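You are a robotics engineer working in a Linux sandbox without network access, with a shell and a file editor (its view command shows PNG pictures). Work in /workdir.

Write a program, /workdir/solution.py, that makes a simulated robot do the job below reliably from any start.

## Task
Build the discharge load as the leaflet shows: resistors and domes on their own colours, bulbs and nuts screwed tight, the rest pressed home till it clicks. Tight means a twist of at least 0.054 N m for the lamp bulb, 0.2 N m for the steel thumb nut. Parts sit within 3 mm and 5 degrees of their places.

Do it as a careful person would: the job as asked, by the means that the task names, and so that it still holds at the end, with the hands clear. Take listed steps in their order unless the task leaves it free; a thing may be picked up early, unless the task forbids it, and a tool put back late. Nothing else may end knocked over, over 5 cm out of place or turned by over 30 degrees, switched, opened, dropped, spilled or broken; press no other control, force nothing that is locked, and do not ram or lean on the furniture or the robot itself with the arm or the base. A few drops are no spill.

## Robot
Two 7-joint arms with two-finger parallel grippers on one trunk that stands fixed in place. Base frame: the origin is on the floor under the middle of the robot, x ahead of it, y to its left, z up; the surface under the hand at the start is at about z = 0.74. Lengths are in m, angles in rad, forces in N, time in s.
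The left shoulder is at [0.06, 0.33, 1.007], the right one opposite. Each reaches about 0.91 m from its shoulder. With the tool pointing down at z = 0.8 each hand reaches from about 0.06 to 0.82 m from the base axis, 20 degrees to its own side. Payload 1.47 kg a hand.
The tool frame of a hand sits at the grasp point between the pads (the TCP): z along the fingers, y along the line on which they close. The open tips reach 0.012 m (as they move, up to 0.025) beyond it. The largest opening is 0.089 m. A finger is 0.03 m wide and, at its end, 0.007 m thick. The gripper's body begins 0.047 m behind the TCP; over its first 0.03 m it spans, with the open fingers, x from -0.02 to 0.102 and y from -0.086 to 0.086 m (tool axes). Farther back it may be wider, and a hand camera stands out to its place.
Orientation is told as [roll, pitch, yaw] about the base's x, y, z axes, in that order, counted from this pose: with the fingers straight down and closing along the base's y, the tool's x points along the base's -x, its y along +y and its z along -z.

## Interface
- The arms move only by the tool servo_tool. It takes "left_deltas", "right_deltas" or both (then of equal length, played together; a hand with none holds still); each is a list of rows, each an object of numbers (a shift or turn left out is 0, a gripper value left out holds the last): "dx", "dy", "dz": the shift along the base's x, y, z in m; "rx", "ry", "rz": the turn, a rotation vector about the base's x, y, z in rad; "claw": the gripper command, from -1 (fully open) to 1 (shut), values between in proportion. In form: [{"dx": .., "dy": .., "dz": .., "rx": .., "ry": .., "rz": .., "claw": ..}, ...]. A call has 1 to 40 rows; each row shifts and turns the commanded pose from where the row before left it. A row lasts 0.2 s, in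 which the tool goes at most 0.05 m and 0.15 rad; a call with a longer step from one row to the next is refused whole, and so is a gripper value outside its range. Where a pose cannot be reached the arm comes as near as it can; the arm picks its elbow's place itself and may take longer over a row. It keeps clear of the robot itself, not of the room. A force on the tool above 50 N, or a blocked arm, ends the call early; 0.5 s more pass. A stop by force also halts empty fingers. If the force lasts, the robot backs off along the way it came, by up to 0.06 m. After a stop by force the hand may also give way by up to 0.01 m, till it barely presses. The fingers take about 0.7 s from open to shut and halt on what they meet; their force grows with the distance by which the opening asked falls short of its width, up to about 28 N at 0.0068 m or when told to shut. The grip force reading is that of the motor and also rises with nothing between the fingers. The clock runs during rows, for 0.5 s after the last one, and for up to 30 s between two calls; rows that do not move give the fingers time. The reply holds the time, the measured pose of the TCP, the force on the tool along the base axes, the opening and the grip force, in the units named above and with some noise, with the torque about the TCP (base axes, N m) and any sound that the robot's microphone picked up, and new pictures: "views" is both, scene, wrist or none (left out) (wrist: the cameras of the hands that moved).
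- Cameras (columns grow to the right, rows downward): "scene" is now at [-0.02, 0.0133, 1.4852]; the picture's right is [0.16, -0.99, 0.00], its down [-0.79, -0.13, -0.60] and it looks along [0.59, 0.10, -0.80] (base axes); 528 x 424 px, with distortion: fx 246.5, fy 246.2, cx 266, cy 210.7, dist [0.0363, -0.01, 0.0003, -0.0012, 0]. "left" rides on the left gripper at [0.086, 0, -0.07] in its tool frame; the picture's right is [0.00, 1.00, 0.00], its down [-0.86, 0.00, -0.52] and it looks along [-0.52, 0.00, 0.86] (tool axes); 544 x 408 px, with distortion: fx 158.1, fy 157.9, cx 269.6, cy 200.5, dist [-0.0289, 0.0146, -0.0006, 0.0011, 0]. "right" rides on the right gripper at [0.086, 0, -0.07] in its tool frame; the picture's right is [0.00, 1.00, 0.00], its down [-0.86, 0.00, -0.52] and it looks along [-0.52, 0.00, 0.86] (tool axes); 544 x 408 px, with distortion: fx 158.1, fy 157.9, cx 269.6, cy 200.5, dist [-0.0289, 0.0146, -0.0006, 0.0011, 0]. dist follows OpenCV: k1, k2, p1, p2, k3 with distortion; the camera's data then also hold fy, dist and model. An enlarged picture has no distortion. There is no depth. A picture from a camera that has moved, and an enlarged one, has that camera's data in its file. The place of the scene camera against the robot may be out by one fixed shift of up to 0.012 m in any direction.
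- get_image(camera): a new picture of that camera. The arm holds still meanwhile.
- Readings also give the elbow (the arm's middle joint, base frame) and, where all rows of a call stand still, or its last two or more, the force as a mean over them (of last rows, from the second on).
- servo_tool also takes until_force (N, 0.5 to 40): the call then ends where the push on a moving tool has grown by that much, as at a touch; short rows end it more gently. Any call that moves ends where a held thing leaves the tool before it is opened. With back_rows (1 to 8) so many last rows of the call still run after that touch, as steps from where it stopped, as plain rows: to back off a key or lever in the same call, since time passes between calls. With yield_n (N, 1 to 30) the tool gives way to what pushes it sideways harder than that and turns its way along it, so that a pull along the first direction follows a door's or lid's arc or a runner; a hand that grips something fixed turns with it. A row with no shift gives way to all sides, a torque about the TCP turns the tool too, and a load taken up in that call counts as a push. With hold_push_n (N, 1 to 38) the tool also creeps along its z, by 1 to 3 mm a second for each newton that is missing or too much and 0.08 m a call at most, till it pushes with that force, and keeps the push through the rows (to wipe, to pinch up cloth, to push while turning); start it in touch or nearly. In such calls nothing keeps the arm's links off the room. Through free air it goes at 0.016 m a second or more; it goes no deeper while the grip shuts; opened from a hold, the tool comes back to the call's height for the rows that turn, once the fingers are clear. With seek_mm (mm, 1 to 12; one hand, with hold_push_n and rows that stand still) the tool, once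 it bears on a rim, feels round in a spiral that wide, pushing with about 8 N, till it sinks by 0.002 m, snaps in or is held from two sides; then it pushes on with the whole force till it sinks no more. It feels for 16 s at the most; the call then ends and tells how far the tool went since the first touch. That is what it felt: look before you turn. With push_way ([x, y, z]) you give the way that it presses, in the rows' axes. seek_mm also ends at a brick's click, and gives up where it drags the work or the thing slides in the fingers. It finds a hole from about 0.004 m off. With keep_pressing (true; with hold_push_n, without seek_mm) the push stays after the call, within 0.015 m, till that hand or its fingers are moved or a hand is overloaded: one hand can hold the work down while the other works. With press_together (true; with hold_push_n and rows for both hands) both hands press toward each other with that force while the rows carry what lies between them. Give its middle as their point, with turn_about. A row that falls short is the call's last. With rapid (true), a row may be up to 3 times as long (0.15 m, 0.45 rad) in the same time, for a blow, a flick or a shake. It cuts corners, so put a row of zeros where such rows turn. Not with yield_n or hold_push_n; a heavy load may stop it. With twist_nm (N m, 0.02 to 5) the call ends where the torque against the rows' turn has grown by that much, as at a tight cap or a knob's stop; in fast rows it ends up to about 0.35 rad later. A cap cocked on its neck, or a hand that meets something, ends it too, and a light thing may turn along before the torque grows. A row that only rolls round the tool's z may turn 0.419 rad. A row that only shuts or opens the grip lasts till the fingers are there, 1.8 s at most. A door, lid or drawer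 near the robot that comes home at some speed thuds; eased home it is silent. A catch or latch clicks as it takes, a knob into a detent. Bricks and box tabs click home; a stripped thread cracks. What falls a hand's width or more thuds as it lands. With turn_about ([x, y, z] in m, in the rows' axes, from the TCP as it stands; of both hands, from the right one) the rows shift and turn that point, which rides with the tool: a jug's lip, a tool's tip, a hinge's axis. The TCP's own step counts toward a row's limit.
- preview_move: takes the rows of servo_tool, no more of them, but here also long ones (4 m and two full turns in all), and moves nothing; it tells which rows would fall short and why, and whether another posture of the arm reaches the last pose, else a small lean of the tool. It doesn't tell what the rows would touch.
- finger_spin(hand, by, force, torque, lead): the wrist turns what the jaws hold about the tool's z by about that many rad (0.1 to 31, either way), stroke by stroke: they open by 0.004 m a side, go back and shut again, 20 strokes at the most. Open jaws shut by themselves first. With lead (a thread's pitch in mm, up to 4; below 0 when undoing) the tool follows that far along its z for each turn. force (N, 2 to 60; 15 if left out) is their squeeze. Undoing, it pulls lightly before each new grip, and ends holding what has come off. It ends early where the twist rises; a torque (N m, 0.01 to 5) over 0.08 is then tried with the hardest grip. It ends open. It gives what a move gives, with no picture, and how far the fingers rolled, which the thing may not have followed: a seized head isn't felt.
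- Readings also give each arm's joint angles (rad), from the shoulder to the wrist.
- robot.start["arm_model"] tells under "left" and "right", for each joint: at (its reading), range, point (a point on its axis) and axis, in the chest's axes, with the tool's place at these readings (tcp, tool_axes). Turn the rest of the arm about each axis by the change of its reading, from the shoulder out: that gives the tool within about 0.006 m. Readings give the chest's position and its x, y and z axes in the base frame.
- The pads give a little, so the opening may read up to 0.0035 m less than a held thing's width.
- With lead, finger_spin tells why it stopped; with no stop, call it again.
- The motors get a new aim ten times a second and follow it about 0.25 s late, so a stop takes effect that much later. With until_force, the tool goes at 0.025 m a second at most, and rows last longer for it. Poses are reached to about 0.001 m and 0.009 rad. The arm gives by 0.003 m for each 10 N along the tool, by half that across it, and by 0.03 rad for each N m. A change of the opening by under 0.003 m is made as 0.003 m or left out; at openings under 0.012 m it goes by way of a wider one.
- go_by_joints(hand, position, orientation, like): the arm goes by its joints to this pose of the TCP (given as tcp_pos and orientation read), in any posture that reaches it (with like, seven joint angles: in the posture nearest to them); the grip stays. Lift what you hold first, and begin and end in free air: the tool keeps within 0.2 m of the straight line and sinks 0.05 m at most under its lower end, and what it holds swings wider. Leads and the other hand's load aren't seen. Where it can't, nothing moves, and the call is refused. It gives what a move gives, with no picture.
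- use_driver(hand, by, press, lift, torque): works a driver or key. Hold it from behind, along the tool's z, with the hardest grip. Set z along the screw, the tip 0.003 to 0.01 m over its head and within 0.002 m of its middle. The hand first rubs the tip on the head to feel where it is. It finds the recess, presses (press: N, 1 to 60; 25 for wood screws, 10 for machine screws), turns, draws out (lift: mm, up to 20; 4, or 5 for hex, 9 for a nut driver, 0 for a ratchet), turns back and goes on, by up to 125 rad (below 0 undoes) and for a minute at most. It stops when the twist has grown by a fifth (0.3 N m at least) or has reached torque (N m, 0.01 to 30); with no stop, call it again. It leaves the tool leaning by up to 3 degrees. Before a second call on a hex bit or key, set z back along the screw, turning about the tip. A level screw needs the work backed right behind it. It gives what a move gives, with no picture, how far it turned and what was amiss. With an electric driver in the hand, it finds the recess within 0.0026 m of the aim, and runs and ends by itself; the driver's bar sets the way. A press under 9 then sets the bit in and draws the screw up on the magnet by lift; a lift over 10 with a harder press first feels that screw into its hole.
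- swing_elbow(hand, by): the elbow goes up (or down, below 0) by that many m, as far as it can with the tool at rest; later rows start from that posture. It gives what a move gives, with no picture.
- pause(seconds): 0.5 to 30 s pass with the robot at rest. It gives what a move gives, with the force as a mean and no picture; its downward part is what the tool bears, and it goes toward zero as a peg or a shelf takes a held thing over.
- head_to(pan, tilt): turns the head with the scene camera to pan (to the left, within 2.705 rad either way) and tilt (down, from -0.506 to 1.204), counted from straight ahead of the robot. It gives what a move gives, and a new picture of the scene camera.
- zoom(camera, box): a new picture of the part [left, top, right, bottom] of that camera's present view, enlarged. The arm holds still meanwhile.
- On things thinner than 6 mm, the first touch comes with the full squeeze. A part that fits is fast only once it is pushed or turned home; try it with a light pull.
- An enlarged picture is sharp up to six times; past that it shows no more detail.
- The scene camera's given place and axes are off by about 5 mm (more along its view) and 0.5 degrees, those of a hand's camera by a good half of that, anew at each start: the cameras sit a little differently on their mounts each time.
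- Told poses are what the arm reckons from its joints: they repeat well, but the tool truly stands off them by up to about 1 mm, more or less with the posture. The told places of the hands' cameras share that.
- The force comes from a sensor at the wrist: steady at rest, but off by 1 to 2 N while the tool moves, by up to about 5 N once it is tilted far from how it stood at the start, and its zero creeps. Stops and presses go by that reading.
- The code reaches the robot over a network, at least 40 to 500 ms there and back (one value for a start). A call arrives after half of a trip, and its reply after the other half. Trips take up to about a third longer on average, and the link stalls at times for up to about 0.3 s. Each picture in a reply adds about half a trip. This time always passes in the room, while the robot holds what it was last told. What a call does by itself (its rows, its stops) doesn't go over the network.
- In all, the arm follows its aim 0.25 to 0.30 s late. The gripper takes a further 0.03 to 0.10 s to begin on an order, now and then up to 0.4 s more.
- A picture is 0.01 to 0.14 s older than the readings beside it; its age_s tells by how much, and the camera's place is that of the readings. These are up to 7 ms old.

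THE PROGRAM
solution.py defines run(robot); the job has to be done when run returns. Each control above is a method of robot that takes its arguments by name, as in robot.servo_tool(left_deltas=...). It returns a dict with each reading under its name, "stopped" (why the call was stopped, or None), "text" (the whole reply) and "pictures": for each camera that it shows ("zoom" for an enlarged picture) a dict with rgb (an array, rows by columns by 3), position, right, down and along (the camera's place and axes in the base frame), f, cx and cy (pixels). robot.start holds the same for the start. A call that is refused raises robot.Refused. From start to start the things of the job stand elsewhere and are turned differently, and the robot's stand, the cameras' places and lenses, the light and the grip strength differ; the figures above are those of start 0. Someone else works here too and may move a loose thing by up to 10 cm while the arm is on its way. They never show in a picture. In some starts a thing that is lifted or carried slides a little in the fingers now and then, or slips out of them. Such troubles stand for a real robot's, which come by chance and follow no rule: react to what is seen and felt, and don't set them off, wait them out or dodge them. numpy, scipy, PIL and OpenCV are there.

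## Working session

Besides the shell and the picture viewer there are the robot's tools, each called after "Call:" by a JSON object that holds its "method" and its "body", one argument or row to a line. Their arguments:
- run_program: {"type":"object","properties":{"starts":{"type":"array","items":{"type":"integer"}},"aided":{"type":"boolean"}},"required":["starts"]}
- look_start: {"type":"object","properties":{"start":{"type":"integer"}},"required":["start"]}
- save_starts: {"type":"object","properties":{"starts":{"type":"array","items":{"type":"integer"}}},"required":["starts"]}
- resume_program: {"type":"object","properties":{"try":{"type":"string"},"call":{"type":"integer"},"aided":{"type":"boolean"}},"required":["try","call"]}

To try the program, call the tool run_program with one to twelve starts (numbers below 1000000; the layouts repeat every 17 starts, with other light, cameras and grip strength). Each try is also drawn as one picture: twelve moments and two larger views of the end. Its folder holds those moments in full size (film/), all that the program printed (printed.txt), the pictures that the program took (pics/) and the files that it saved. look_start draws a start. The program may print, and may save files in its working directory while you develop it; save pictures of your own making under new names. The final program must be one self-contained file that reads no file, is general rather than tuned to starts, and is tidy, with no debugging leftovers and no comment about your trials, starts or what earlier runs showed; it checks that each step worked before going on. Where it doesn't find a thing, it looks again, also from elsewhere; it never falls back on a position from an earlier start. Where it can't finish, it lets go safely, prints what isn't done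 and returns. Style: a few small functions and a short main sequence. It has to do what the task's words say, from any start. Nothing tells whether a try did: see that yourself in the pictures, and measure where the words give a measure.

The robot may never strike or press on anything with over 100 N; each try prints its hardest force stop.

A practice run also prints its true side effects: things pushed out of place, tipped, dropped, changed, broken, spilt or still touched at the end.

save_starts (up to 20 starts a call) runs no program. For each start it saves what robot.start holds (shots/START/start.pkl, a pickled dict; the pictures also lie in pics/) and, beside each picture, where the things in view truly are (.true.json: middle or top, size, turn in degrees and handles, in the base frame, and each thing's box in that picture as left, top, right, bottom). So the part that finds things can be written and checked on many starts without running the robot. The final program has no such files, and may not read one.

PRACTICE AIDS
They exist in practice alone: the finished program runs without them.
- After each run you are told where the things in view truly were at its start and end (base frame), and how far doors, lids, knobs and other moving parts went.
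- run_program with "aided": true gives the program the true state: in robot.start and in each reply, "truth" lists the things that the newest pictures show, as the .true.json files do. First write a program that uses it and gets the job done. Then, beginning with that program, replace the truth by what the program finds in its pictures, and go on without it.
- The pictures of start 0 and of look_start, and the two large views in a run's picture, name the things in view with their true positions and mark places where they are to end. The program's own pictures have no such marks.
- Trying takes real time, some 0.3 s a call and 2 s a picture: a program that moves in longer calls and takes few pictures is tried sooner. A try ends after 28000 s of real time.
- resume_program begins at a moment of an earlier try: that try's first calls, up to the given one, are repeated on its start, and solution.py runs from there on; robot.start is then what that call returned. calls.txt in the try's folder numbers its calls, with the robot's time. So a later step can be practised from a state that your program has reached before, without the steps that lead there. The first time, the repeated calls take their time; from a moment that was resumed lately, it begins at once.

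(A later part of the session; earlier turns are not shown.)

```bash
cd /workdir && cat src/i_bench.py src/j_grasp.py
```

```text
# ---------------------------------------------------------------- the workplace: what is where, and moving about in it

OUTWARD = turn(Z * np.pi) @ DOWN
PARKED = {"left": shift(0.3, 0.33, 1.25) @ OUTWARD, "right": shift(0.3, -0.4, 1.25) @ OUTWARD}
AREA = np.array([(0.2, -0.8), (1.05, 0.85)])
SURE, LIKELY = 0.5, 0.2
CHANCE = np.random.default_rng(0)


class Bench:
    def __init__(self, robot):
        self.robot, self.steps = robot, leaflet_steps()
        self.hands = [Hand(robot, "left"), Hand(robot, "right")]
        self.board, self.leaflet = Thing("board", BOARD), Thing("leaflet", LEAFLET, 2)
        self.parts = [part for step in self.steps for part in step]
        self.racks = [Thing("large rack", LARGE_RACK), Thing("small rack", SMALL_RACK, 2)]
        self.things = [self.board, self.leaflet, *self.racks, *self.parts, Thing("stand", STAND, 2)]
        self.mat, self.scene_correction, self.first_survey = AREA, np.eye(4), None

    def terrain(self, without=None):
        return Terrain([thing for thing in self.things if thing is not without])

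    def fitted(self):
        return [(part.shape, part.pose) for part in self.parts if part.fixed]

    def other(self, hand):
        return self.hands[hand is self.hands[0]]

    @property
    def wall(self):
        return self.mat[1, 1]

    # Moving

    def room(self, hand, postures, terrain, skin=None):
        """How far the arm keeps from each kind of obstacle, less a margin.

        With points on its hand given, those count too, and so does the other arm.
        """
        frames = hand.arm.frames(postures)
        balls, tools = hand.balls(frames), frames[:, 6] @ hand.arm.tool
        own = np.concatenate([balls, tools[:, None, :3, 3]], axis=1)
        room = [terrain.clearance(balls[:, 3:], 60) - 0.06, self.wall - 0.09 - balls[..., 1], own[:, 5:, 0] - 0.12]
        if skin is not None:
            skin, other = skin @ tools[:, :3, :3].transpose(0, 2, 1) + tools[:, None, :3, 3], self.other(hand)
            others = np.vstack([other.balls(other.arm.frames([other.posture]))[0], other.arm.shoulder,
                                apply(other.pose, [(0, 0, -0.02), (0.03, 0, -0.1)])])
            room += [terrain.clearance(skin, 20) - 0.025, self.wall - 0.03 - skin[..., 1],
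                     np.linalg.norm(own[:, :, None] - others, axis=3).min(2) - 0.18]
            if hand.load:
                room += [tools[:, :2, 3] - self.mat[0] - 0.06, TABLE + 0.22 - tools[:, 2:3, 3]]
        return np.transpose([kind.min(1) for kind in room])

    def posture_for(self, hand, pose, terrain, near=None):
        """The easiest free posture for a pose, or the one closest to a given posture, and its cost."""
        postures = hand.arm.postures(pose, margin=0.1)
        if not len(postures):
            return np.inf, None
        slack = np.minimum(postures - hand.arm.limits[:, 0], hand.arm.limits[:, 1] - postures)
        costs = postures ** 2 @ (0.15, 0, 0.4, 0, 0.05, 0, 0.01) + np.exp(-slack / 0.2).sum(1) * 3
        costs += np.exp((0.7 - postures[:, 3]) / 0.25)
        if near is not None:
            costs = np.abs(postures - near).max(1)
        postures, costs = postures[np.argsort(costs)[:40]], np.sort(costs)[:40]
        room = self.room(hand, postures, terrain).min(1)
        costs = np.where(room > 0, costs + 0.3 * np.exp(-np.abs(room) / 0.02), np.inf)
        return costs.min(), postures[costs.argmin()]

    def routes(self, hand, goal, terrain):
        """Free ways through joint space from the present posture to a goal, the most direct first."""
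        skin = hand.skin()
        least = np.minimum(self.room(hand, [hand.posture, goal], terrain, skin).min(0), 0) - MM
        for spread in np.linspace(0, 0.8, 400):
            shares = np.array([[0.4 * CHANCE.random()], [1 - 0.4 * CHANCE.random()]])
            detour = hand.posture + shares * (goal - hand.posture) + CHANCE.normal(0, spread, 7)
            stops = [*np.clip(detour, *(hand.arm.limits + (0.1, -0.1)).T), goal] if spread else [goal]
            path = [np.linspace(a, b, int(np.abs(b - a).max() / 0.04) + 2) for a, b in zip([hand.posture, *stops], stops)]
            if np.all(self.room(hand, np.vstack(path), terrain, skin) > least):
                yield stops

    def clear_over(self, hand, pose, terrain):
        """The pose, moved off the tall leaflet and raised until the hand and its load are well clear of everything."""
        skin, leaflet = hand.skin(), self.leaflet.pose
        if leaflet is not None:
            gap = LEAFLET.distances(apply(inverse(leaflet) @ pose, skin)).min()
            pose = shift(*max(0, 0.028 - gap) * unit((pose - leaflet @ shift(0.1))[:2, 3])) @ pose
        return shift(z=max(0, 0.035 - terrain.clearance(apply(pose, skin), 20).min())) @ pose

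    def rise(self, hand):
        terrain = self.terrain()
        for _ in range(3):
            if apart(risen := self.clear_over(hand, hand.pose, terrain), hand.pose) > 5 * MM:
                hand.glide(at_height(hand.pose, risen), risen, step=0.01)

    def reaches(self, hand, pose, near=None):
        """Rise into free air and go to a pose, or to the lowest one in free air over it. Tells whether it got there."""
        terrain = self.terrain()
        self.rise(hand)
        cost, goal = self.posture_for(hand, self.clear_over(hand, pose, terrain), terrain, near)
        for _ in range(3 if cost < np.inf else 0):
            begun = hand.posture
            for stops in itertools.islice(self.routes(hand, goal, terrain), 5):
                try:
                    for stop in stops:
                        hand.swing(stop)
                    return True
                except self.robot.Refused:
                    if hand.posture is not begun:
                        break
        note('NO WAY', cost, p6(pose))
        return False

    def travel(self, hand, pose, near=None):
        if not self.reaches(hand, pose, near):
            raise Trouble(f"the {hand.name} arm has no free way")

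    def park(self, hand):
        if apart(hand.pose, PARKED[hand.name], 1) > 0.05:
            self.travel(hand, PARKED[hand.name])

    # Looking

    def overview(self):
        """The whole mat from the head camera, joined from enlarged pictures, with both arms out of the way."""
        for hand in self.hands:
            self.park(hand)
        lens = lens_of(self.robot.head_to(pan=0, tilt=0.9)["pictures"]["scene"])
        aims = [(x, -0.14, 0.22) for x in (-0.5, 0, 0.5)] + [(x, 0.23, 0.22) for x in (-0.72, -0.24, 0.24, 0.72)]
        return [enlarged(self.robot, "scene", lens, aim, self.scene_correction) for aim in aims]

    def find_fixtures(self, views):
        """The mat, whose left edge lies against the wall, and the board and the leaflet on it."""
        view = overhead(views, *AREA, 2 * MM)
        mat = cv2.morphologyEx(is_mat(view.rgb) * view.open, cv2.MORPH_OPEN, np.ones((7, 7)))
        columns, rows = (np.flatnonzero(mat.mean(axis) > 0.2) for axis in (0, 1))
        self.mat = view.on_level([(columns[-1], rows[-1] - 10), (columns[0], rows[0] + 8)], TABLE)[:, :2]
        silhouettes = View(np.where(mat[..., None], MAT, PALETTE["white"][0]), view.pose, view.focal, view.centre)
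        for thing, seen in ((self.board, views), (self.leaflet, [silhouettes])):
            matches = Survey(overhead(seen, *self.mat, 1.5 * MM)).seek(thing, Terrain([]))
            score, thing.pose = max(matches, key=first, default=(0, None))
            if score < LIKELY:
                raise Trouble(f"the {thing.name} is not to be seen")
            thing.pose, thing.fixed = thing.levelled(thing.pose), True

    def survey(self, views, low, high, pixel):
        view = overhead(views, np.maximum(low, self.mat[0]), np.minimum(high, self.mat[1]), pixel)
        corners = apply(self.leaflet.pose, LEAFLET.edges[:, :3])
        view.blank(corners[corners[:, 2] < (TABLE + 3 * view.eye[2]) / 4], int(0.012 / pixel))
        view.screens = [(PLINTH, self.board.pose)]
        return Survey(view)

    def check_places(self, survey):
        """Confirm the things that are still where they were. Returns the others, each with its leads so far."""
        doubtful = {}
        for thing in self.things:
            if thing.pose is None and all(hand.load is not thing for hand in self.hands):
                doubtful[thing] = []
            elif thing.pose is not None and not thing.fixed and survey.view.frames(thing.shape, thing.pose, self.fitted()):
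                thing.score, thing.pose = survey.settle(thing.shape, thing.pose)
                if thing.score * thing.trust(thing.pose) < SURE:
                    doubtful[thing], thing.pose = [(1.3, thing.pose)], None
            if thing.pose is not None:
                survey.explain(thing.shape, thing.pose)
        return doubtful

    def take_stock(self, survey, wanted=None):
        """Bring up to date where the loose things in a survey are, taking most pains over the one that is wanted."""
        def accept(score, thing, pose):
            thing.pose, thing.score = pose, score
            survey.explain(thing.shape, pose)
            del doubtful[thing]

        def best_lead(things):
            return max(((favour * thing.trust(pose) * score, thing, pose) for thing in things
                        for favour, pose in doubtful[thing] if favour * (score := survey.rate(thing.shape, pose)[0]) > LIKELY),
                       key=first, default=(0,))

        doubtful = self.check_places(survey)
        for thing in sorted(doubtful, key=lambda thing: -thing.shape.girth * thing.shape.radius):
            expected = doubtful[thing] or wanted in (None, thing)
            doubtful[thing] = doubtful[thing] + [(1, pose) for _, pose in survey.seek(thing, Terrain(self.racks, solids=1))]
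            if (lead := best_lead([thing]))[0] > SURE:
                accept(*lead)
            elif not expected:
                del doubtful[thing]
        if wanted in doubtful:
            doubtful[wanted] += [(0.85, pose) for _, pose in survey.seek(wanted, self.terrain(), anyhow=True)]
        while (lead := best_lead(doubtful))[0]:
            accept(*lead)

    def sight_board(self, views):
        """Where the board seems to be in the views of one camera, as a view, points on the board and their pixels."""
        middle = self.board.pose[:2, 3]
        survey = Survey(overhead(views, middle - (0.2, 0.3), middle + (0.2, 0.3), MM))
        rough = survey.settle(BOARD, survey.rate(BOARD, self.board.pose, 0.05, 3)[1])[1]
        view = views[0] if len(views) == 1 else survey.view
        pose, share = fit_pose([view], BOARD, rough, [5 * MM] * 3 + [DEG] * 3, (5, 4, 3, 2, 1.2, 0.8, 0.6))
        points = view.outline(BOARD, pose)[0]
        note('board seen', p6(pose), share)
        return [(views[0], points, views[0].project(apply(pose, points)))] if share > 0.35 else []

    def align(self, sightings, camera_spread, board_spread):
        """Move the board to where all sightings agree, and return the correction of the camera's pose."""
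        def misses(values):
            board, correction = nudged(self.board.pose, values[:6] * board_spread), nudge(values[6:] * camera_spread)
            gaps = [view.project(apply(view.pose @ inverse(view.pose @ correction) @ board, points)) - pixels
                    for view, points, pixels in sightings]
            return np.r_[np.vstack(gaps).ravel() / 5, values]

        values = least_squares(misses, np.zeros(12)).x; res=misses(values).std()*5
        self.board.pose = nudged(self.board.pose, values[:6] * board_spread)
        note('aligned', p6(self.board.pose), p6(nudge(values[6:] * camera_spread)), res)
        return nudge(values[6:] * camera_spread)

    def calibrate(self, hand):
        """Find how the hand's camera truly sits, from views of the board from several sides."""
        sightings = []
        middle = apply(self.board.pose, (-0.01, 0.07 * np.sign(hand.arm.shoulder[1]), 0.03))
        outward = np.arctan2(*(middle - hand.arm.shoulder)[1::-1])
        for yaw, lean in ((-120, -10), (-55, 20), (0, -10), (55, 20), (120, -10)):
            if self.reaches(hand, shift(*middle) @ turn(Z * outward) @ turn(-Y * 0.2) @ turn(Z * yaw * DEG) @ OUTWARD
                            @ turn(Y * lean * DEG) @ shift(-0.06, 0, -0.13)):
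                sightings += self.sight_board([hand.look(middle, 0.15)])
        if len(sightings) < 2:
            raise Trouble(f"the {hand.name} hand does not see the board")
        hand.correction = hand.correction @ self.align(
            sightings, [4 * MM] * 3 + [0.5 * DEG] * 3, (0.03, 0.03, 2 * MM, 0.1 * DEG, 0.1 * DEG, 2 * DEG))
        hand.set_lift(TABLE - self.board.pose[2, 3])
        self.board.pose = self.board.levelled(self.board.pose)
        self.park(hand)

    def get_ready(self):
        views = self.overview()
        self.find_fixtures(views)
        for hand in self.hands:
            self.calibrate(hand)
        self.scene_correction = self.align(self.sight_board(views), [8 * MM] * 3 + [0.6 * DEG] * 3, np.zeros(6))
        views, board = self.overview(), self.board.pose
        self.find_fixtures(views)
        self.board.pose = board
        self.first_survey = self.survey(views, *self.mat, MM)
        self.take_stock(self.first_survey)


# ---------------------------------------------------------------- choosing a grasp

TIPS = np.array([(x, 0, z) for x in range(-56, 57, 4) for z in np.arange(-24, 26, 1.5)]) * MM
Stance = collections.namedtuple("Stance", "part tool posture")
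Plan = collections.namedtuple("Plan", "cost kind hand pinch start end")
NO_PLAN = Plan(25, None, None, None, None, None)
SHUT = Pinch(None, 0.0, None, 0.0)


@functools.cache
def jaws(width, gap):
    """Points on the hand, both shut on this width and opened by the gap, counted from the middle of the shut tips."""
    shapes = [hand_shape(round(opening / MM)) for opening in (width, width + 2 * gap)]
    return np.vstack([rows[:, :3] for shape in shapes for rows in (shape.edges, shape.faces)]) - Z * tip_reach(width)


def on_pads(points):
    """How far each point lies within the outline of the pads, for each place of the tips."""
    x, _, z = np.moveaxis(points - TIPS[:, None], 2, 0)
    return np.minimum(0.015 - np.abs(x), 0.02 - np.abs(z + 0.02))


def styles(part, pinch, step):
    """The tool's directions in the part's frame, each with the places for the tips and how poorly they hold."""
    patch, body = apply(pinch.frame, pinch.patch), part.shape.faces[:, :3]
    bulge = np.abs(apply(inverse(pinch.frame), body)[:, 1]) - pinch.width / 2
    wider = thinned(body[bulge > (pinch.gap - MM if pinch.gap > GAP else MM)], 150)
    for tilt in np.arange(-180, 180, step):
        if tilt and part.fold == ROUND and abs(pinch.frame[:3, 1] @ part.axis) > 0.9 or part.axis is Y and abs(tilt) > 70:
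            continue
        frame = pinch.frame @ turn(Y * tilt * DEG) @ DOWN
        inset = on_pads(apply(inverse(frame), patch))
        depth = inset.max(1)
        held = inset > np.minimum(depth - MM, MM)[:, None]
        held = held / held.sum(1, keepdims=True)
        middle = held @ patch
        spread = np.sqrt(np.abs(held @ patch ** 2 - middle ** 2).sum(1))
        costs = (6 * np.exp(-depth / (2.7 * MM)) + np.minimum(3.5 * MM / (spread + MM), 2) ** 2
                 + np.sqrt(middle ** 2 @ (1, 1, 0.1)) / 0.012 + 3 * (pinch.gap < GAP) + 4.5 * (pinch.gap > GAP))
        usable = depth > (-0.1 * min(pinch.width, 0.025) if part.fold == ROUND else 1.5 * MM)
        usable &= np.all(on_pads(apply(inverse(frame), wider)) < -MM, axis=1)
        usable &= TIPS[:, 2] - apply(inverse(frame), part.shape.corners)[:, 2].min() < 0.052
        if usable.any():
            yield frame, TIPS[usable], costs[usable]


def slant_cost(frame):
    """Hands that point down, close level and carry the camera high are best; those that lean too far are ruled out."""
    slant, skew = np.arccos(np.clip(-frame[2, 2], -1, 1)), abs(frame[2, 1])
    cost = (slant / (45 * DEG)) ** 2 + 6 * skew ** 2 + 0.8 * max(0, -frame[2, 0])
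    return cost if slant < 70 * DEG and skew < 0.75 else np.inf


def crowding(bench, terrain, points, moves):
    """The cost of how near the points of a hand come to other things, for each of the moves."""
    to_wall = bench.wall - points[:, 1].max() - moves[:, 1]
    costs = np.where(to_wall > 8 * MM, np.exp(-np.abs(to_wall) / 0.02), np.inf)
    near = points[terrain.clearance(points, 60) + moves[:, 2].min() < 6 * MM]
    near = near[np.argsort(near[:, 2])]
    near = near[np.unique(terrain.cells(near) @ (terrain.CELLS[1], 1), return_index=True)[1]]
    level, which = np.unique(moves.round(3) * (1, 1, 0), axis=0, return_inverse=True)
    for margin, cost in ((0, np.inf), (1, 3), (2, 1), (5, 0.5)):
        clearance = terrain.clearance(near + level[:, None], margin).min(1, initial=1)[which.ravel()] + moves[:, 2]
        costs += np.where(clearance < MM, cost, 0.5 * np.exp(-np.abs(clearance) / MM))
        if np.isinf(costs).all():
            break
    return costs


def stances(bench, hand, terrain, pinch, grasp, tips, poses, allowance=np.inf):
    """For each place of the tips, the cost of the best of the part's poses, and that pose with the arm's posture."""
    costs, chosen = np.full(len(tips), np.inf), np.full(len(tips), None)
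    for slant, pose in sorted(((slant_cost(pose @ grasp), pose) for pose in poses), key=first):
        frame, places = pose @ grasp, tips - Z * tip_reach(pinch.width)
        if slant < min(allowance, costs.min() + 0.5):
            cost, posture = bench.posture_for(hand, frame @ shift(*places.mean(0)), terrain)
            if cost + slant < min(allowance, costs.min() + 0.5):
                points = apply(frame, jaws(pinch.width, pinch.gap))
                cost = cost + slant + crowding(bench, terrain, points, tips @ frame[:3, :3].T)
                for k in np.flatnonzero(cost < costs):
                    costs[k], chosen[k] = cost[k], Stance(pose, frame @ shift(*places[k]), posture)
    return costs, chosen


def workable(bench, plan, terrain):
    """Whether the arm gets to both ends of a plan, and into the free air over them."""
    return all(bench.posture_for(plan.hand, shift(z=height) @ stance.tool, terrain, stance.posture)[0] < 0.9
               for stance in (plan.start, plan.end) for height in (0, 0.08))


def best_rest(part, found, grasp):
    """How the part is best laid down from this grasp, and at what cost: as it lies well, or else as it was found."""
    rests = [(rank / 2, pose) for rank, way in enumerate([*part.ways, part.halfway])
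             for pose in part.alike(part.resting(way))]
    rests.append((6, part.resting(shift(*-found[:3, 3]) @ found)))
    return min(((cost + slant_cost(pose @ grasp), pose) for cost, pose in rests), key=first)


def makeshift_pinches(part):
    """Pinches for cramped places: with a narrow gap, and askew on a round part, which the jaws turn straight."""
    yield from (pinch._replace(gap=GAP / 2) for pinch in part.pinches)
    side = part.pinches[0]
    length = np.ptp(side.patch, axis=0)
    for along, swing in itertools.product((-0.33, 0, 0.33), (-0.85, -0.45, 0.45, 0.85) * (part.fold == ROUND)):
        frame = side.frame @ shift(*along * length) @ turn(swing * np.cross(Y, unit(length)))
        yield Pinch(frame, side.width, side.patch * 0.012 / length.max(), (2 + 12 * abs(swing)) * MM)


def plan_grasp(bench, hands, part, pose, terrain, kind):
    """The best grasp of the part in this pose. One of the kind "seat" must also serve to put it into its seat.

    After misses, chance has a say, so that the same grasp is not tried over and over.
    """
    ends, pinches = [part.alike(pose)], [*part.pinches, *makeshift_pinches(part)]
    if kind == "seat":
        ends, pinches = [*ends, part.alike(bench.board.pose @ part.seat)], part.pinches
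    best, options = NO_PLAN, []
    for pinch in pinches:
        for grasp, tips, costs in styles(part, pinch, 15 / len(ends)):
            costs = costs + min(part.misses, 3) * CHANCE.random() + (kind == "aside" and best_rest(part, pose, grasp)[0])
            slants = sum(min(slant_cost(pose @ grasp) for pose in poses) for poses in ends)
            options.append((costs.min() + slants, pinch, grasp, tips, costs))
    for (least, pinch, grasp, tips, costs), hand in itertools.product(sorted(options, key=first), hands):
        if least + 0.3 < best.cost:
            chosen = []
            for poses in ends:
                more, found = stances(bench, hand, terrain, pinch, grasp, tips, poses, best.cost - costs.min())
                costs, chosen = costs + more, [*chosen, found]
            k = costs.argmin()
            if costs[k] < best.cost and workable(bench, plan := Plan(costs[k], kind, hand, pinch, chosen[0][k], chosen[-1][k]), terrain):
                best = plan
    return best


def push_strokes(part, terrain):
    """The free ways to slide the part, each as its cost, a frame facing the side to push on, and the stroke."""
    body = apply(part.pose, thinned(part.shape.faces[:, :3], 400))
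    along = part.pose[:3, :3] @ (part.axis if abs(part.pose[2, :3] @ part.axis) < 0.7 else X)
    lowest = min(terrain.clearance(body, 0).min(), 0) - MM
    for side, veer in itertools.product(range(4), (-0.5, 0, 0.5)):
        face = shift(*part.pose[:3, 3]) @ turn(Z * (np.arctan2(along[1], along[0]) + side * np.pi / 2))
        steps = np.outer(np.arange(8, 41 if body[:, 2].min() < TABLE + 4 * MM else 17, 4) * MM, (face @ turn(Z * veer))[:3, 0])
        steps = steps[np.cumprod(np.mean(terrain.clearance(body + steps[:, None], 0) < max(lowest, -3 * MM), 1) < 0.01) > 0]
        if len(steps) > 1:
            hemmed = np.mean(terrain.under(body + steps[-1], 14) > face[2, 3] - 3 * MM)
            cost = 9 + 10 * hemmed - len(steps) / 3 + 60 * steps[-1, 0] * (face[0, 3] > 0.8)
            yield cost, face @ shift(apply(inverse(face), body)[:, 0].min()), steps[-1]


def plan_push(bench, hands, part, terrain):
    """The best stroke of the shut fingers that slides the part toward open space."""
    best = NO_PLAN
    for (least, face, stroke), hand in itertools.product(sorted(push_strokes(part, terrain), key=first), hands):
        for yaw, lean, aside, height in itertools.product((0, 90, 180, 270), (0, 0.4), (0, -7, 7), (-3, 2)):
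            grasp = (shift(-GAP, aside * MM, height * MM) @ turn(-Y * lean) @ shift(-0.007 if yaw % 180 else -0.015)
                     @ turn(Z * yaw * DEG) @ DOWN)
            tips = np.outer(np.linspace(0, 1, 5), stroke @ (face @ grasp)[:3, :3])
            cost = least + (abs(aside) + height) / 5
            costs, found = stances(bench, hand, terrain, SHUT, grasp, tips, [face], best.cost - cost)
            plan = Plan(cost + costs.max(), "push", hand, SHUT, found[0], found[-1])
            if plan.cost < best.cost and workable(bench, plan, terrain):
                best = plan
    return best


def choose_plan(bench, part, hands):
    """Take the part straight to its seat; failing that, aside to a free spot; failing that, push it or look closer."""
    terrain = bench.terrain(without=part)
    plan, detour = plan_grasp(bench, hands, part, part.pose, terrain, "seat"), 6 + 2 * part.moves
    if plan.cost > detour + 1:
        aside = plan_grasp(bench, hands, part, part.pose, terrain, "aside")
        plan = aside if aside.cost + detour < plan.cost or not plan.hand else plan
    if plan.cost > 12 - 2 * part.misses:
        push = plan_push(bench, hands, part, terrain)
        plan = push if push.hand and push.cost < plan.cost + 2 * part.misses else plan
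    if not plan.hand:
        plan = plan_grasp(bench, hands, part, part.pose, Terrain([]), "look")
    note('plan', part.name, desc(plan))
    if not plan.hand:
        raise Trouble("it is out of reach")
    return plan
```

```bash
cd /workdir && cat src/k_pick.py src/l_fit.py src/m_job.py
```

```text
# ---------------------------------------------------------------- picking a part up

FINE = (3, 2, 1.2, 0.8, 0.6)


def odd_poses(part, surveys):
    """The poses, of all heights and turned any way, that best suit the surveys of two close views."""
    (aside, above), view, shape = surveys, surveys[0].view, part.shape

    def along_sight(pose, step):
        places = view.on_level(view.project(pose[:3, 3]), np.arange(TABLE + step / 2, TABLE + 0.11, step)[:, None])
        return [shift(*place - pose[:3, 3]) @ pose for place in places]

    rough = [aside.rate(shape, shift(*pose[:3, 3]) @ way, 0.022, 2)
             for pose in along_sight(part.pose, 0.028) for way in part.tumbles()]
    both = []
    for score, pose in sorted(rough, key=first)[-120:]:
        other, pose = max((above.rate(shape, moved, 3 * MM, 2) for moved in along_sight(pose, 4 * MM)
                           if apart(moved, pose) < 0.03), key=first)
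        both.append((score * other, pose))
    return [pose for _, pose in sorted(both, key=first)[-40:]]


def refine(bench, part, views):
    """The part's pose in two close views, and how well it fits: flat on the mat, unless raised or tilted fits better."""
    middle = part.pose[:2, 3]
    surveys = [Survey(overhead([view], middle - 0.17, middle + 0.17, 0.7 * MM)) for view in views]
    for survey, thing in itertools.product(surveys, bench.things):
        if thing.pose is not None and thing is not part:
            survey.explain(thing.shape, thing.pose, weight=1.5 if thing is bench.board else 6)

    def extent(pose):
        return sum(len(view.outline(part.shape, pose)[0]) for view in views) + 1

    def fitted(rough, spread=(4 * MM, 4 * MM, 4 * MM, 15 * DEG, 15 * DEG, 15 * DEG)):
        pose, share = fit_pose(views, part.shape, rough, spread, (4, *FINE))
        looks = np.prod([survey.rate(part.shape, pose)[0] for survey in surveys])
        return share * looks ** 0.15 * min(extent(pose) / expected, 1.6) ** 0.3, share, pose

    expected = extent(part.pose)
    flat = max((fitted(part.levelled(pose), (3 * MM, 3 * MM, MM, DEG, DEG, 6 * DEG)) for pose in part.lookalikes(part.pose)), key=first)
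    best = max(map(fitted, (flat[2], *part.lookalikes(part.pose))), key=first)
    if best[0] < 0.55:
        best = max(best, *map(fitted, odd_poses(part, surveys)), key=first)
        best = max(best, *map(fitted, part.lookalikes(best[2])), key=first)
    score, share, pose = best if best[0] > flat[0] + 0.03 else flat
    note('refined', part.name, p6(pose), np.array([*flat[:2], *best[:2], part.score]).round(2), tr(pose)); show(views, [(part.shape, pose)])
    return pose, score


def stand_off(bench, plan, misses):
    """Bring the hand to a place above and beside its grasp: at first behind it, if the arm can get there."""
    hand, tool = plan.hand, plan.start.tool
    back = unit((0.3 * unit(hand.arm.shoulder - tool[:3, 3]) - tool[:3, 2]) * (1, 1, 0))
    bench.park(bench.other(hand))
    hand.grip(max(0.07, plan.pinch.width + 2 * GAP))
    for height, veer in itertools.product((0.1, 0.05), np.roll((0, 60, -60, 120, -120, 180), -(misses % 3))):
        if bench.reaches(hand, shift(*apply(turn(Z * veer * DEG), 0.08 * back) + height * Z) @ tool, plan.start.posture):
            return
    raise Trouble("the hand cannot get a good look at it")


def observe(bench, hand, part):
    """Take stock around a part, unless it lies on the board, from where the hand is. Returns a close view of it."""
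    middle = part.pose[:3, 3]
    if Terrain([bench.board], solids=1).under(middle, 0) < TABLE + MM:
        bench.take_stock(bench.survey([hand.look(middle, 0.14)], middle[:2] - 0.2, middle[:2] + 0.2, 0.7 * MM), part)
    if part.pose is None:
        raise Trouble("it is no longer where it was")
    return hand.look(part.pose[:3, 3], part.shape.radius + 0.02)


def close_in(bench, part):
    """Bring a hand over the part, looking at it from two places on the way. Returns the plan for moving it."""
    plan, planned_for = choose_plan(bench, part, bench.hands), part.pose
    stand_off(bench, plan, part.misses)
    hand, from_aside = plan.hand, observe(bench, plan.hand, part)
    if apart(part.pose, planned_for) > 0.01:
        plan = choose_plan(bench, part, [hand])
    for again in range(4):
        bench.travel(hand, plan.start.tool, plan.start.posture)
        pose, share = refine(bench, part, [from_aside, hand.look(part.pose[:3, 3], part.shape.radius + 0.03)])
        if share < 0.25:
            raise Trouble("it does not look like that part")
        before, part.pose = part.pose, pose
        if min(apart(alike, before) for alike in part.alike(pose)) >= again * 2 * MM:
            plan = choose_plan(bench, part, [hand])
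        if plan.kind == "look":
            raise Trouble("the fingers cannot get at it")
        if np.linalg.norm(turn_between(hand.pose, plan.start.tool)) < 0.3:
            return plan
    raise Trouble("it does not keep still")


def reach_down(plan):
    """Bring the fingers down beside the part, at the last along the faces of their pads."""
    hand, tool = plan.hand, plan.start.tool
    hand.grip(plan.pinch.width + 2 * plan.pinch.gap)
    near = shift(*0.03 * unit(Z - tool[2, 1] * tool[:3, 1])) @ tool
    hand.glide(at_height(near, hand.pose), near, tool, until_force=6)
    note('at grasp', p6(inverse(tool) @ hand.pose), hand.posture, plan.start.posture)
    if np.linalg.norm((hand.pose - tool)[:3, 3]) > 3 * MM:
        raise Trouble("the fingers did not get down to it")


def take_hold(part, plan):
    hand = plan.hand
    hand.grip(0)
    note('width', hand.width, plan.pinch.width)
    if not -5 * MM < hand.width - plan.pinch.width < max(GAP, plan.pinch.gap):
        hand.grip(max(hand.width + 2 * GAP, plan.pinch.width + 2 * plan.pinch.gap))
        raise Trouble("the fingers did not get hold of it")
    hand.load, hand.held_width = part, min(hand.width, plan.pinch.width)
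    hand.hold = inverse(hand.pose) @ plan.start.part
    part.pose, part.found = None, plan.start.part
    hand.hold[1, 3] = (inverse(plan.start.tool) @ plan.start.part)[1, 3]


def push(part, plan):
    plan.hand.glide(plan.end.tool, until_force=10)
    part.pose = shift(*(plan.hand.pose - plan.start.tool)[:2, 3]) @ part.pose


# ---------------------------------------------------------------- putting a part down, or in its seat

LIKELY_SLIDE = np.array([2 * MM, MM, 2 * MM, 2 * DEG, 3 * DEG, 2 * DEG])


def let_go(bench, hand):
    hand.load.pose, hand.load = hand.pose @ hand.hold, None
    hand.grip(hand.width + 2 * GAP)
    bench.rise(hand)


def free_spots(part, terrain):
    """A few places with plenty of room for the part and for the fingers around it, the handiest first."""
    spots = np.array([(x, y) for x in np.arange(0.33, 0.75, 0.01) for y in np.arange(-0.45, 0.4, 0.01)])
    cramped = sum(terrain.under(spots, int(part.shape.radius / MM) + margin) > TABLE + MM for margin in (0, 5, 15, 30, 50))
    costs = np.linalg.norm(spots - (0.43, -0.05), axis=1) + 0.15 * cramped
    for _ in range(6):
        spot = spots[costs.argmin()]
        yield costs.min(), shift(*spot)
        costs += np.linalg.norm(spots - spot, axis=1) < 0.07


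def ways_to_lay(bench, hand, terrain):
    """Stances that lay the load on a free spot, flat if the grasp allows, and with its top toward the robot."""
    part, skin, ways = hand.load, hand.skin(), []
    rest = best_rest(part, part.found, inverse(hand.hold))[1]
    rest = shift(z=TABLE - apply(rest @ inverse(hand.hold), skin)[:, 2].min()) @ rest
    for far, spot in free_spots(part, terrain):
        options = []
        for yaw in range(0, 360, 30):
            pose = spot @ swung(rest, yaw * DEG)
            cost, posture = bench.posture_for(hand, tool := pose @ inverse(hand.hold), terrain)
            if cost < np.inf and terrain.clearance(apply(tool, skin), 5).min() > -5 * MM:
                options.append((cost + 3 * far + 2 * pose[0, 2], Stance(pose, tool, posture)))
        ways += [(cost + rank, stance) for rank, (cost, stance) in enumerate(sorted(options, key=first))]
    return [stance for _, stance in sorted(ways, key=first)[:12]]


def set_aside(bench, hand):
    """Lay the load down where a new grasp can take it to its seat."""
    part, terrain, options = hand.load, bench.terrain(), []
    for stance in ways_to_lay(bench, hand, terrain):
        options.append((plan_grasp(bench, bench.hands, part, stance.part, terrain, "seat").cost, stance))
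        if len(options) > 2 and min(options, key=first)[0] < 6:
            break
    note('aside', [(round(c,1), p6(s.part)[:2].round().tolist()) for c, s in options])
    for _, stance in sorted(options, key=first):
        if bench.reaches(hand, stance.tool, stance.posture):
            hand.glide(stance.tool, shift(z=-0.025) @ stance.tool, step=3 * MM, until_force=4)
            let_go(bench, hand)
            part.pose, part.moves = part.levelled(part.pose), part.moves + 1
            return
    raise Trouble("there is no place to put it down")


def sight_load(bench, hand, as_grasped, target):
    """Find how the load sits in the fingers, where it may have slid. Returns the view, which also shows the target."""
    part, fits = hand.load, []
    view = hand.look((hand.pose @ hand.hold + target)[:3, 3] / 2, part.shape.radius + 0.035)
    for slide in itertools.product((0, -3 * MM, 3 * MM), [0], (0, -3 * MM, 3 * MM), [0], (0, -4 * DEG, 4 * DEG), [0]):
        values, (share,) = fit_edges(lambda values: [(view, part.shape, hand.pose @ nudged(as_grasped, slide + values))],
                                     LIKELY_SLIDE / 3, FINE)
        fits.append((share - 0.12 * any(slide) - 0.02 * np.sum(((slide + values) / LIKELY_SLIDE) ** 2), share, slide + values))
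    _, share, slide = max(fits, key=first)
    hand.hold = nudged(as_grasped, slide)
    note('inhand', np.r_[slide[:3]/MM,slide[3:]/DEG].round(1), share, fits[0][1], tr(hand.pose @ hand.hold)); show([view], [(part.shape, hand.pose @ hand.hold)])
    if share < 0.25:
        raise Trouble("it does not sit right in the fingers")
    view.screens = [(part.shape, hand.pose @ hand.hold)]
    return view


def board_in(bench, view):
    """How the board is shifted in this view from where it is taken to be."""
    view.screens += bench.fitted()
    pose, share = fit_pose([view], BOARD, bench.board.pose, [MM] * 3 + [0.2 * DEG] * 3, FINE)
    note('board', p6(inverse(bench.board.pose) @ pose), share)
    view.screens.append((BOARD, pose))
    return pose @ inverse(bench.board.pose) if share > 0.35 else np.eye(4)


def line_up(bench, hand, stance, as_grasped):
    """Hold the load just over the mouth of its seat. Returns the hand's pose that would put it fully in."""
    bench.travel(hand, stance.tool, stance.posture)
    for _ in range(5):
        goal = board_in(bench, sight_load(bench, hand, as_grasped, stance.part)) @ stance.part @ inverse(hand.hold)
        over = shift(z=hand.load.entry + 5 * MM) @ goal
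        off = apart(over, hand.pose, 0.03)
        hand.glide(over, until_force=8)
        if off < 4 * MM:
            return goal
    raise Trouble("it cannot be lined up with its seat")


def press(hand, depth, force):
    """Go straight down by this much and press on with the force. The aim slants the way in which the arm gives."""
    home, give = shift(z=-depth) @ hand.pose, MM * (Z + 0.4 * unit((hand.pose[:3, 3] - hand.arm.shoulder) * (1, 1, 0)))
    r = hand.glide(home, shift(*-(force + 4) * give) @ home, step=2.5 * MM, until_force=force)
    if not r["stopped"]:
        note('EASE', hand.force)
        hand.glide(shift(*0.75 * hand.force[2] * give) @ hand.aim)
    return r


def feel_in(hand, goal):
    """Lower the load toward its goal, feeling round if it bears on the rim of a hole. Tells whether it has entered."""
    entry, hand.clicked = hand.load.entry, False; seat = goal @ hand.hold

    def entered():
        return hand.clicked or (hand.pose - goal)[2, 3] < max(entry - 4 * MM, entry / 2)

    r = hand.glide(shift(z=entry + 3 * MM) @ goal, shift(z=-3 * MM) @ goal, step=2 * MM, until_force=4); where('touch', hand, seat, r)
    if entered() or hand.load.axis is Y:
        return entered()
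    felt = hand.play([{}] * 3, hold_push_n=8, push_way=[0, 0, -1], seek_mm=3); where('seek', hand, seat, felt)
    return (entered() or "sank" in str(felt["stopped"])) and np.linalg.norm((hand.pose - goal)[:2, 3]) < 5 * MM


def insert(bench, hand, stance):
    """Set the load into its seat and let go. After a miss, aim to either side, the way in which sight is least sure."""
    part, as_grasped = hand.load, hand.hold
    way = stance.part[:3, 1] if part.axis is Y else np.cross(stance.tool[:3, 1], Z)
    for aside in itertools.islice(part.aims, 3):
        goal = shift(*aside * MM * way) @ line_up(bench, hand, stance, as_grasped); save(bench)
        if feel_in(hand, goal):
            if not part.thread:
                r = press(hand, (hand.pose - goal)[2, 3], 20); where('press', hand, goal @ hand.hold, r)
            let_go(bench, hand)
            part.placed, part.clicked = True, hand.clicked
            return
    raise Trouble("it does not go into its seat")


def inspect(bench, hand, part):
    """Look at a part that was let go in its seat. Returns the seat as seen, and how far the part stands over it."""
    seat = bench.board.pose @ part.seat
    hand.grip(max(hand.width, 0.06))
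    view = hand.look(seat[:3, 3], part.shape.radius + 0.035)
    view.screens = [(part.shape, seat)]
    seat = board_in(bench, view) @ seat
    fits = []
    for height, (roll, pitch) in itertools.product(np.arange(0, part.entry, 4 * MM), ((0, 0), (5, 0), (-5, 0), (0, 5), (0, -5))):
        pose, share = fit_pose([view], part.shape, seat @ nudge((0, 0, height - 0.01, roll * DEG, pitch * DEG, 0)) @ shift(z=0.01),
                               (0.2 * MM, 0.2 * MM, 3 * MM, DEG, DEG, DEG), FINE)
        fits.append((share - 0.02 * abs(roll + pitch), pose))
    share, pose = max(fits, key=first)
    note('inspect', p6(inverse(seat) @ pose), share, tr(pose)); show([view], [(part.shape, pose)])
    part.pose = pose
    if share < 0.3 and not part.clicked:
        part.placed = False
        raise Trouble("it is not in its seat")
    return seat, (pose - seat)[2, 3]


def stand_over(bench, part, opening, height):
    """Bring a hand over the part in its seat. Returns it and the stance with its tips at this height on the part."""
    seat, grasp = bench.board.pose @ part.seat, shift(z=height) @ turn(turn_between(UPRIGHT, part.pinches[0].frame)) @ DOWN

    def remoteness(hand):
        return max(0.67, np.linalg.norm((seat[:3, 3] - hand.arm.shoulder)[:2])), np.linalg.norm((seat - hand.pose)[:3, 3])

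    for hand in sorted(bench.hands, key=remoteness):
        bench.park(bench.other(hand))
        _, (stance,) = stances(bench, hand, Terrain([]), SHUT._replace(width=opening), grasp, np.zeros((1, 3)), part.alike(seat))
        if stance and bench.reaches(hand, stance.tool, stance.posture):
            return hand, stance
    raise Trouble("no hand can get at it from above")


def screw_tight(hand, pitch, torque):
    """Run down what is between the fingers and tighten it. Tells whether the twist twice rose to the torque."""
    def rises_to(twist, by):
        reply = hand.note(hand.robot.finger_spin(hand=hand.name, by=by, torque=twist, lead=pitch)); note('spin', hand.pose[:3,3], reply["fingers rolled"], reply['strokes'])
        return "rose to the torque" in str(reply["stopped"])

    return (any(rises_to(min(torque, 0.1), 31) for _ in range(5))
            and all(any(rises_to(torque, 2.5) for _ in range(3)) for _ in range(2)))


def fasten(bench, part):
    """Screw a part in its seat tight, or press it home with the finger tips, until it is seen to be fully down."""
    grip = part.pinches[0]
    if part.thread:
        opening, height = grip.width + 0.014, apply(grip.frame, grip.patch)[:, 2].min() - 0.5 * MM
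    else:
        opening, height = part.spread, part.shape.corners[:, 2].max()
    hand, stance = stand_over(bench, part, opening, height)
    fast = not part.thread and (part.clicked or part.shape is BRIDGE)
    for tries in range(4):
        seat, proud = inspect(bench, hand, part); save(bench)
        if fast and proud < (2.2 if tries else 1.2) * MM:
            part.pose, part.fixed = bench.board.pose @ part.seat, True
            return
        if tries < 3:
            touch = shift(*(seat - stance.part)[:3, 3] + proud * Z) @ stance.tool
            hand.grip(opening); hand.hold = inverse(stance.tool) @ stance.part
            r = hand.glide(shift(z=0.02) @ touch, touch, until_force=5); where('above', hand, seat, r)
            if part.thread:
                fast = screw_tight(hand, part.thread.pitch, part.thread.tight * (1.35 - 0.12 * tries))
            else:
                hand.clicked = part.clicked
                r = press(hand, proud + (hand.pose - touch)[2, 3], 32 + 4 * tries); where('top press', hand, seat, r)
                fast = part.clicked = hand.clicked
            bench.rise(hand)
    part.placed = False
    raise Trouble("it does not go home")


def fit(bench, part):
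    """One go at a loose part: it ends in its seat, or in a place from where it is easier to take there."""
    lead = part.pose
    try:
        plan = close_in(bench, part)
    except Trouble:
        part.false_leads.append(lead if part.pose is None else part.pose)
        raise
    try:
        reach_down(plan)
        (push if plan.kind == "push" else take_hold)(part, plan)
        if plan.kind == "seat":
            insert(bench, plan.hand, plan.end)
        else:
            part.misses = 0
    finally:
        if plan.hand.load:
            set_aside(bench, plan.hand)
        bench.rise(plan.hand)


# ---------------------------------------------------------------- the job

def sight_fallen(bench, part, survey):
    """The best match of a part that fell, among what has changed in the head camera's survey since the start."""
    change = np.linalg.norm(np.log((survey.view.rgb + 20) / (bench.first_survey.view.rgb + 20)), axis=2)
    survey.explained = survey.likeness["mat"] + np.where(cv2.blur(change, (7, 7)) > 0.13, 0.04, 4)
    survey.edges *= 1 - 0.7 * bench.first_survey.edges
    for other in bench.parts:
        if other.pose is not None and other is not part:
            survey.explain(other.shape, other.pose)
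            survey.wipe(other.shape, other.pose)
    matches = survey.seek(part, Terrain([])) + survey.seek(part, bench.terrain(without=part), anyhow=True)
    return max(((score * part.trust(pose), pose) for score, pose in matches), key=first, default=(0, None))


def sightings(bench, part):
    """Where a part seems to be, and how surely: to the head camera, then to the hands' cameras from place to place."""
    def sighting(survey):
        part.pose, part.score = None, 0
        bench.take_stock(survey, part)
        return part.score, part.pose

    survey = bench.survey(bench.overview(), *bench.mat, MM)
    from_head = sighting(survey)
    if part.found is not None and from_head[0] < SURE:
        yield sight_fallen(bench, part, survey)
    yield from_head
    for y, x in itertools.product(np.arange(bench.mat[0, 1] + 0.1, bench.wall - 0.1, 0.2), (0.4, 0.67)):
        hand, middle = bench.hands[int(y < 0)], np.array([x + 0.07, y])
        bench.park(bench.other(hand))
        if bench.reaches(hand, shift(x, y, TABLE + 0.17) @ turn(-Y * 0.4) @ OUTWARD):
            yield sighting(bench.survey([hand.look((*middle, TABLE), 0.22)], middle - 0.3, middle + 0.3, MM))


def search(bench, part):
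    """Look for a lost part until it is plainly seen, or else go by the best sighting."""
    best = 0, None
    for sighting in sightings(bench, part):
        best = max(best, sighting, key=first); note('search', sighting[1] is not None and p6(sighting[1]), float(sighting[0]))
        if best[0] > 0.3:
            break
    part.pose = best[1]
    if part.pose is None:
        raise Trouble("it is nowhere to be seen")


def do_step(bench, parts):
    """Fit the parts of one step of the leaflet, coming back to those that give trouble."""
    troubles = {}
    for _, part, _ in itertools.product(range(3), parts, range(4)):
        if not part.fixed:
            try:
                save(bench); note('=====', part.name, bench.parts.index(part))
                for hand in bench.hands:
                    if hand.load:
                        set_aside(bench, hand)
                if part.pose is None or not part.placed and part.trust(part.pose) < 0.5:
                    search(bench, part)
                if not part.placed:
                    fit(bench, part)
                if part.placed:
                    fasten(bench, part)
            except (Trouble, bench.robot.Refused) as trouble:
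                part.misses += 1
                troubles[part] = trouble; note('TROUBLE', trouble)
    if left := [f"{part.name}: {troubles.get(part, 'no grasp takes it to its seat')}" for part in parts if not part.fixed]:
        raise Trouble("; ".join(left))


def run(robot):
    bench = Bench(robot)
    try:
        bench.get_ready()
        for parts in bench.steps:
            do_step(bench, parts)
    except (Trouble, robot.Refused) as trouble:
        print(f"Stopped ({trouble}). Not fitted:", ", ".join(part.name for part in bench.parts if not part.fixed))
    for hand in bench.hands:
        bench.park(hand)
```

Call:
{"method": "run_program", "body": {
  "starts": [70,71,72,73],
  "aided": true
}}

```text
start 70: the program ran to its end; ended at 1952 s after 810 calls; force stops 0; side effects: none; picture: runs/027_start70/film.png
truly, at the start (base frame, m): fan bridge middle [0.687, 0.252, 0.761], turned -87.0 degrees; green power resistor middle [0.396, 0.148, 0.753], turned -168.0 degrees; brown power resistor middle [0.421, 0.065, 0.749], turned -156.0 degrees; blue power resistor middle [0.465, 0.419, 0.749], turned -6.0 degrees; cooling fan middle [0.477, 0.339, 0.752], turned 1.0 degrees; fan guard middle [0.614, 0.406, 0.748], turned 46.0 degrees; cartridge fuse middle [0.436, -0.216, 0.747], turned 148.0 degrees; lamp bulb middle [0.373, -0.349, 0.751], turned -156.0 degrees; red lamp dome middle [0.719, -0.466, 0.758], turned -96.0 degrees; link plug middle [0.628, -0.405, 0.754], turned 119.0 degrees; steel thumb nut middle [0.726, -0.328, 0.746], turned 105.0 degrees; cartridge fuse middle [0.662, -0.352, 0.747], turned -53.0 degrees; lamp bulb middle [0.9, -0.31, 0.751], turned -98.0 degrees; green lamp dome middle [0.808,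 -0.444, 0.758], turned -58.0 degrees; link plug middle [0.623, -0.266, 0.75], turned -77.0 degrees; steel thumb nut middle [0.737, -0.375, 0.746], turned -169.0 degrees
truly, at the end (base frame, m): fan bridge middle [0.603, 0.022, 0.812], turned -90.0 degrees; green power resistor middle [0.637, 0.021, 0.779], turned 90.0 degrees; brown power resistor middle [0.603, 0.022, 0.779], turned 90.0 degrees; blue power resistor middle [0.569, 0.021, 0.779], turned -90.0 degrees; cooling fan middle [0.603, 0.022, 0.825], turned -90.0 degrees; fan guard middle [0.603, 0.022, 0.839], turned 63.0 degrees; cartridge fuse middle [0.584, -0.125, 0.781], turned 90.0 degrees; lamp bulb middle [0.647, -0.161, 0.794], turned -146.0 degrees; red lamp dome middle [0.647, -0.105, 0.797], turned -165.0 degrees; link plug middle [0.553, -0.214, 0.783], turned 90.0 degrees; steel thumb nut middle [0.603, -0.05, 0.818], turned 141.0 degrees; cartridge fuse middle [0.554, -0.125, 0.78], turned -90.0 degrees; green lamp dome middle [0.647, -0.161, 0.797], turned -78.0 degrees; link plug middle [0.591, -0.213, 0.783], turned 90.0 degrees; steel thumb nut middle [0.603, 0.094, 0.818], turned -143.0 degrees; plug-in relay middle [0.647, -0.219, 0.785], turned -90.0 degrees

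start 71: the program ran to its end; ended at 2088 s after 932 calls; force stops 0; side effects: none; picture: runs/027_start71/film.png
truly, at the start (base frame, m): fan bridge middle [0.68, 0.262, 0.761], turned -85.0 degrees; green power resistor middle [0.548, 0.212, 0.749], turned 178.0 degrees; brown power resistor middle [0.445, 0.425, 0.749], turned 110.0 degrees; blue power resistor middle [0.434, 0.173, 0.749], turned 61.0 degrees; cooling fan middle [0.543, 0.406, 0.752], turned 169.0 degrees; fan guard middle [0.76, 0.435, 0.748], turned -56.0 degrees; cartridge fuse middle [0.504, -0.185, 0.749], turned -140.0 degrees; lamp bulb middle [0.705, -0.067, 0.751], turned 0.0 degrees; red lamp dome middle [0.73, -0.473, 0.758], turned 67.0 degrees; link plug middle [0.452, -0.468, 0.746], turned -107.0 degrees; steel thumb nut middle [0.706, -0.258, 0.746], turned 95.0 degrees; cartridge fuse middle [0.838, -0.33, 0.747], turned -105.0 degrees; lamp bulb middle [0.727, -0.123, 0.751], turned 171.0 degrees; green lamp dome middle [0.766, -0.333, 0.758], turned 3.0 degrees; link plug middle [0.51, -0.315, 0.754], turned -122.0 degrees; steel thumb nut middle [0.451, -0.071, 0.746], turned 121.0 degrees
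truly, at the end (base frame, m): fan bridge middle [0.603, 0.071, 0.812], turned -90.0 degrees; green power resistor middle [0.637, 0.072, 0.779], turned 90.0 degrees; brown power resistor middle [0.603, 0.072, 0.779], turned 90.0 degrees; blue power resistor middle [0.569, 0.072, 0.779], turned -90.0 degrees; cooling fan middle [0.603, 0.071, 0.825], turned 180.0 degrees; fan guard middle [0.603, 0.071, 0.839], turned -44.0 degrees; cartridge fuse middle [0.584, -0.076, 0.78], turned -90.0 degrees; lamp bulb middle [0.647, -0.111, 0.794], turned -75.0 degrees; red lamp dome middle [0.647, -0.055, 0.797], turned -165.0 degrees; link plug middle [0.591, -0.163, 0.783], turned 90.0 degrees; steel thumb nut middle [0.603, 0.144, 0.818], turned 115.0 degrees; cartridge fuse middle [0.554, -0.075, 0.781], turned 90.0 degrees; green lamp dome middle [0.647, -0.111, 0.797], turned -102.0 degrees; link plug middle [0.553, -0.163, 0.783], turned 90.0 degrees; steel thumb nut middle [0.603, 0.0, 0.818], turned 110.0 degrees; plug-in relay middle [0.647, -0.169, 0.785], turned -90.0 degrees

start 72: the program ran to its end; ended at 2131 s after 1117 calls; force stops 1, the hardest at 50 N; side effects: none; picture: runs/027_start72/film.png
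truly, at the start (base frame, m): fan bridge middle [0.706, 0.301, 0.761], turned -89.0 degrees; green power resistor middle [0.478, 0.109, 0.749], turned 53.0 degrees; brown power resistor middle [0.425, 0.238, 0.749], turned 81.0 degrees; blue power resistor middle [0.52, 0.274, 0.757], turned 34.0 degrees; cooling fan middle [0.487, 0.424, 0.752], turned -101.0 degrees; fan guard middle [0.597, 0.474, 0.748], turned 70.0 degrees; cartridge fuse middle [0.437, -0.081, 0.747], turned -14.0 degrees; lamp bulb middle [0.763, -0.402, 0.751], turned -101.0 degrees; red lamp dome middle [0.757, -0.288, 0.758], turned -118.0 degrees; link plug middle [0.365, -0.317, 0.746], turned -100.0 degrees; steel thumb nut middle [0.792, -0.2, 0.746], turned 150.0 degrees; cartridge fuse middle [0.485, -0.383, 0.747], turned 83.0 degrees; lamp bulb middle [0.66, -0.165, 0.751], turned 171.0 degrees; green lamp dome middle [0.701, -0.382, 0.758], turned -172.0 degrees; link plug middle [0.729, -0.001, 0.746], turned 145.0 degrees; steel thumb nut middle [0.663, -0.447, 0.746], turned 154.0 degrees
truly, at the end (base frame, m): fan bridge middle [0.603, 0.121, 0.812], turned -90.0 degrees; green power resistor middle [0.637, 0.121, 0.779], turned -90.0 degrees; brown power resistor middle [0.603, 0.121, 0.779], turned 90.0 degrees; blue power resistor middle [0.569, 0.122, 0.779], turned -90.0 degrees; cooling fan middle [0.603, 0.121, 0.825], turned -90.0 degrees; fan guard middle [0.603, 0.121, 0.839], turned 28.0 degrees; cartridge fuse middle [0.584, -0.025, 0.781], turned -90.0 degrees; lamp bulb middle [0.647, -0.061, 0.794], turned -135.0 degrees; red lamp dome middle [0.647, -0.005, 0.797], turned -166.0 degrees; link plug middle [0.553, -0.113, 0.783], turned 90.0 degrees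; steel thumb nut middle [0.603, 0.05, 0.818], turned -172.0 degrees; cartridge fuse middle [0.554, -0.025, 0.78], turned 90.0 degrees; lamp bulb middle [0.647, -0.005, 0.794], turned -166.0 degrees; green lamp dome middle [0.647, -0.061, 0.797], turned -90.0 degrees; link plug middle [0.591, -0.113, 0.783], turned 90.0 degrees; steel thumb nut middle [0.603, 0.194, 0.818], turned -157.0 degrees

start 73: the program ran to its end; ended at 1816 s after 792 calls; force stops 0; side effects: none; picture: runs/027_start73/film.png
truly, at the start (base frame, m): fan bridge middle [0.691, 0.414, 0.761], turned -88.0 degrees; green power resistor middle [0.471, 0.103, 0.749], turned 177.0 degrees; brown power resistor middle [0.421, 0.322, 0.749], turned -43.0 degrees; blue power resistor middle [0.435, 0.507, 0.749], turned -179.0 degrees; cooling fan middle [0.557, 0.61, 0.752], turned 106.0 degrees; fan guard middle [0.781, 0.47, 0.748], turned 79.0 degrees; cartridge fuse middle [0.709, -0.093, 0.749], turned 126.0 degrees; lamp bulb middle [0.698, -0.297, 0.751], turned -91.0 degrees; red lamp dome middle [0.845, -0.187, 0.758], turned -144.0 degrees; link plug middle [0.502, -0.391, 0.746], turned 87.0 degrees; steel thumb nut middle [0.769, -0.349, 0.746], turned -50.0 degrees; cartridge fuse middle [0.473, -0.281, 0.747], turned 121.0 degrees; lamp bulb middle [0.785, -0.278, 0.751], turned -131.0 degrees; green lamp dome middle [0.609, -0.396, 0.758], turned -95.0 degrees; link plug middle [0.605, -0.12, 0.75], turned -40.0 degrees; steel thumb nut middle [0.695, 0.01, 0.746], turned -156.0 degrees
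truly, at the end (base frame, m): fan bridge middle [0.603, 0.172, 0.812], turned 90.0 degrees; green power resistor middle [0.637, 0.171, 0.779], turned 90.0 degrees; brown power resistor middle [0.603, 0.171, 0.779], turned -90.0 degrees; blue power resistor middle [0.569, 0.171, 0.779], turned 90.0 degrees; cooling fan middle [0.603, 0.172, 0.825], turned -180.0 degrees; fan guard middle [0.603, 0.172, 0.839], turned 61.0 degrees; cartridge fuse middle [0.554, 0.025, 0.781], turned 90.0 degrees; lamp bulb middle [0.647, 0.045, 0.794], turned -111.0 degrees; red lamp dome middle [0.647, 0.045, 0.797], turned -164.0 degrees; link plug middle [0.591, -0.063, 0.783], turned 90.0 degrees; steel thumb nut middle [0.603, 0.1, 0.818], turned 3.0 degrees; cartridge fuse middle [0.584, 0.025, 0.78], turned 90.0 degrees; lamp bulb middle [0.647, -0.011, 0.794], turned 142.0 degrees; green lamp dome middle [0.647, -0.011, 0.797], turned -90.0 degrees; link plug middle [0.553, -0.063, 0.783], turned 90.0 degrees; steel thumb nut middle [0.603, 0.244, 0.818], turned -162.0 degrees
```

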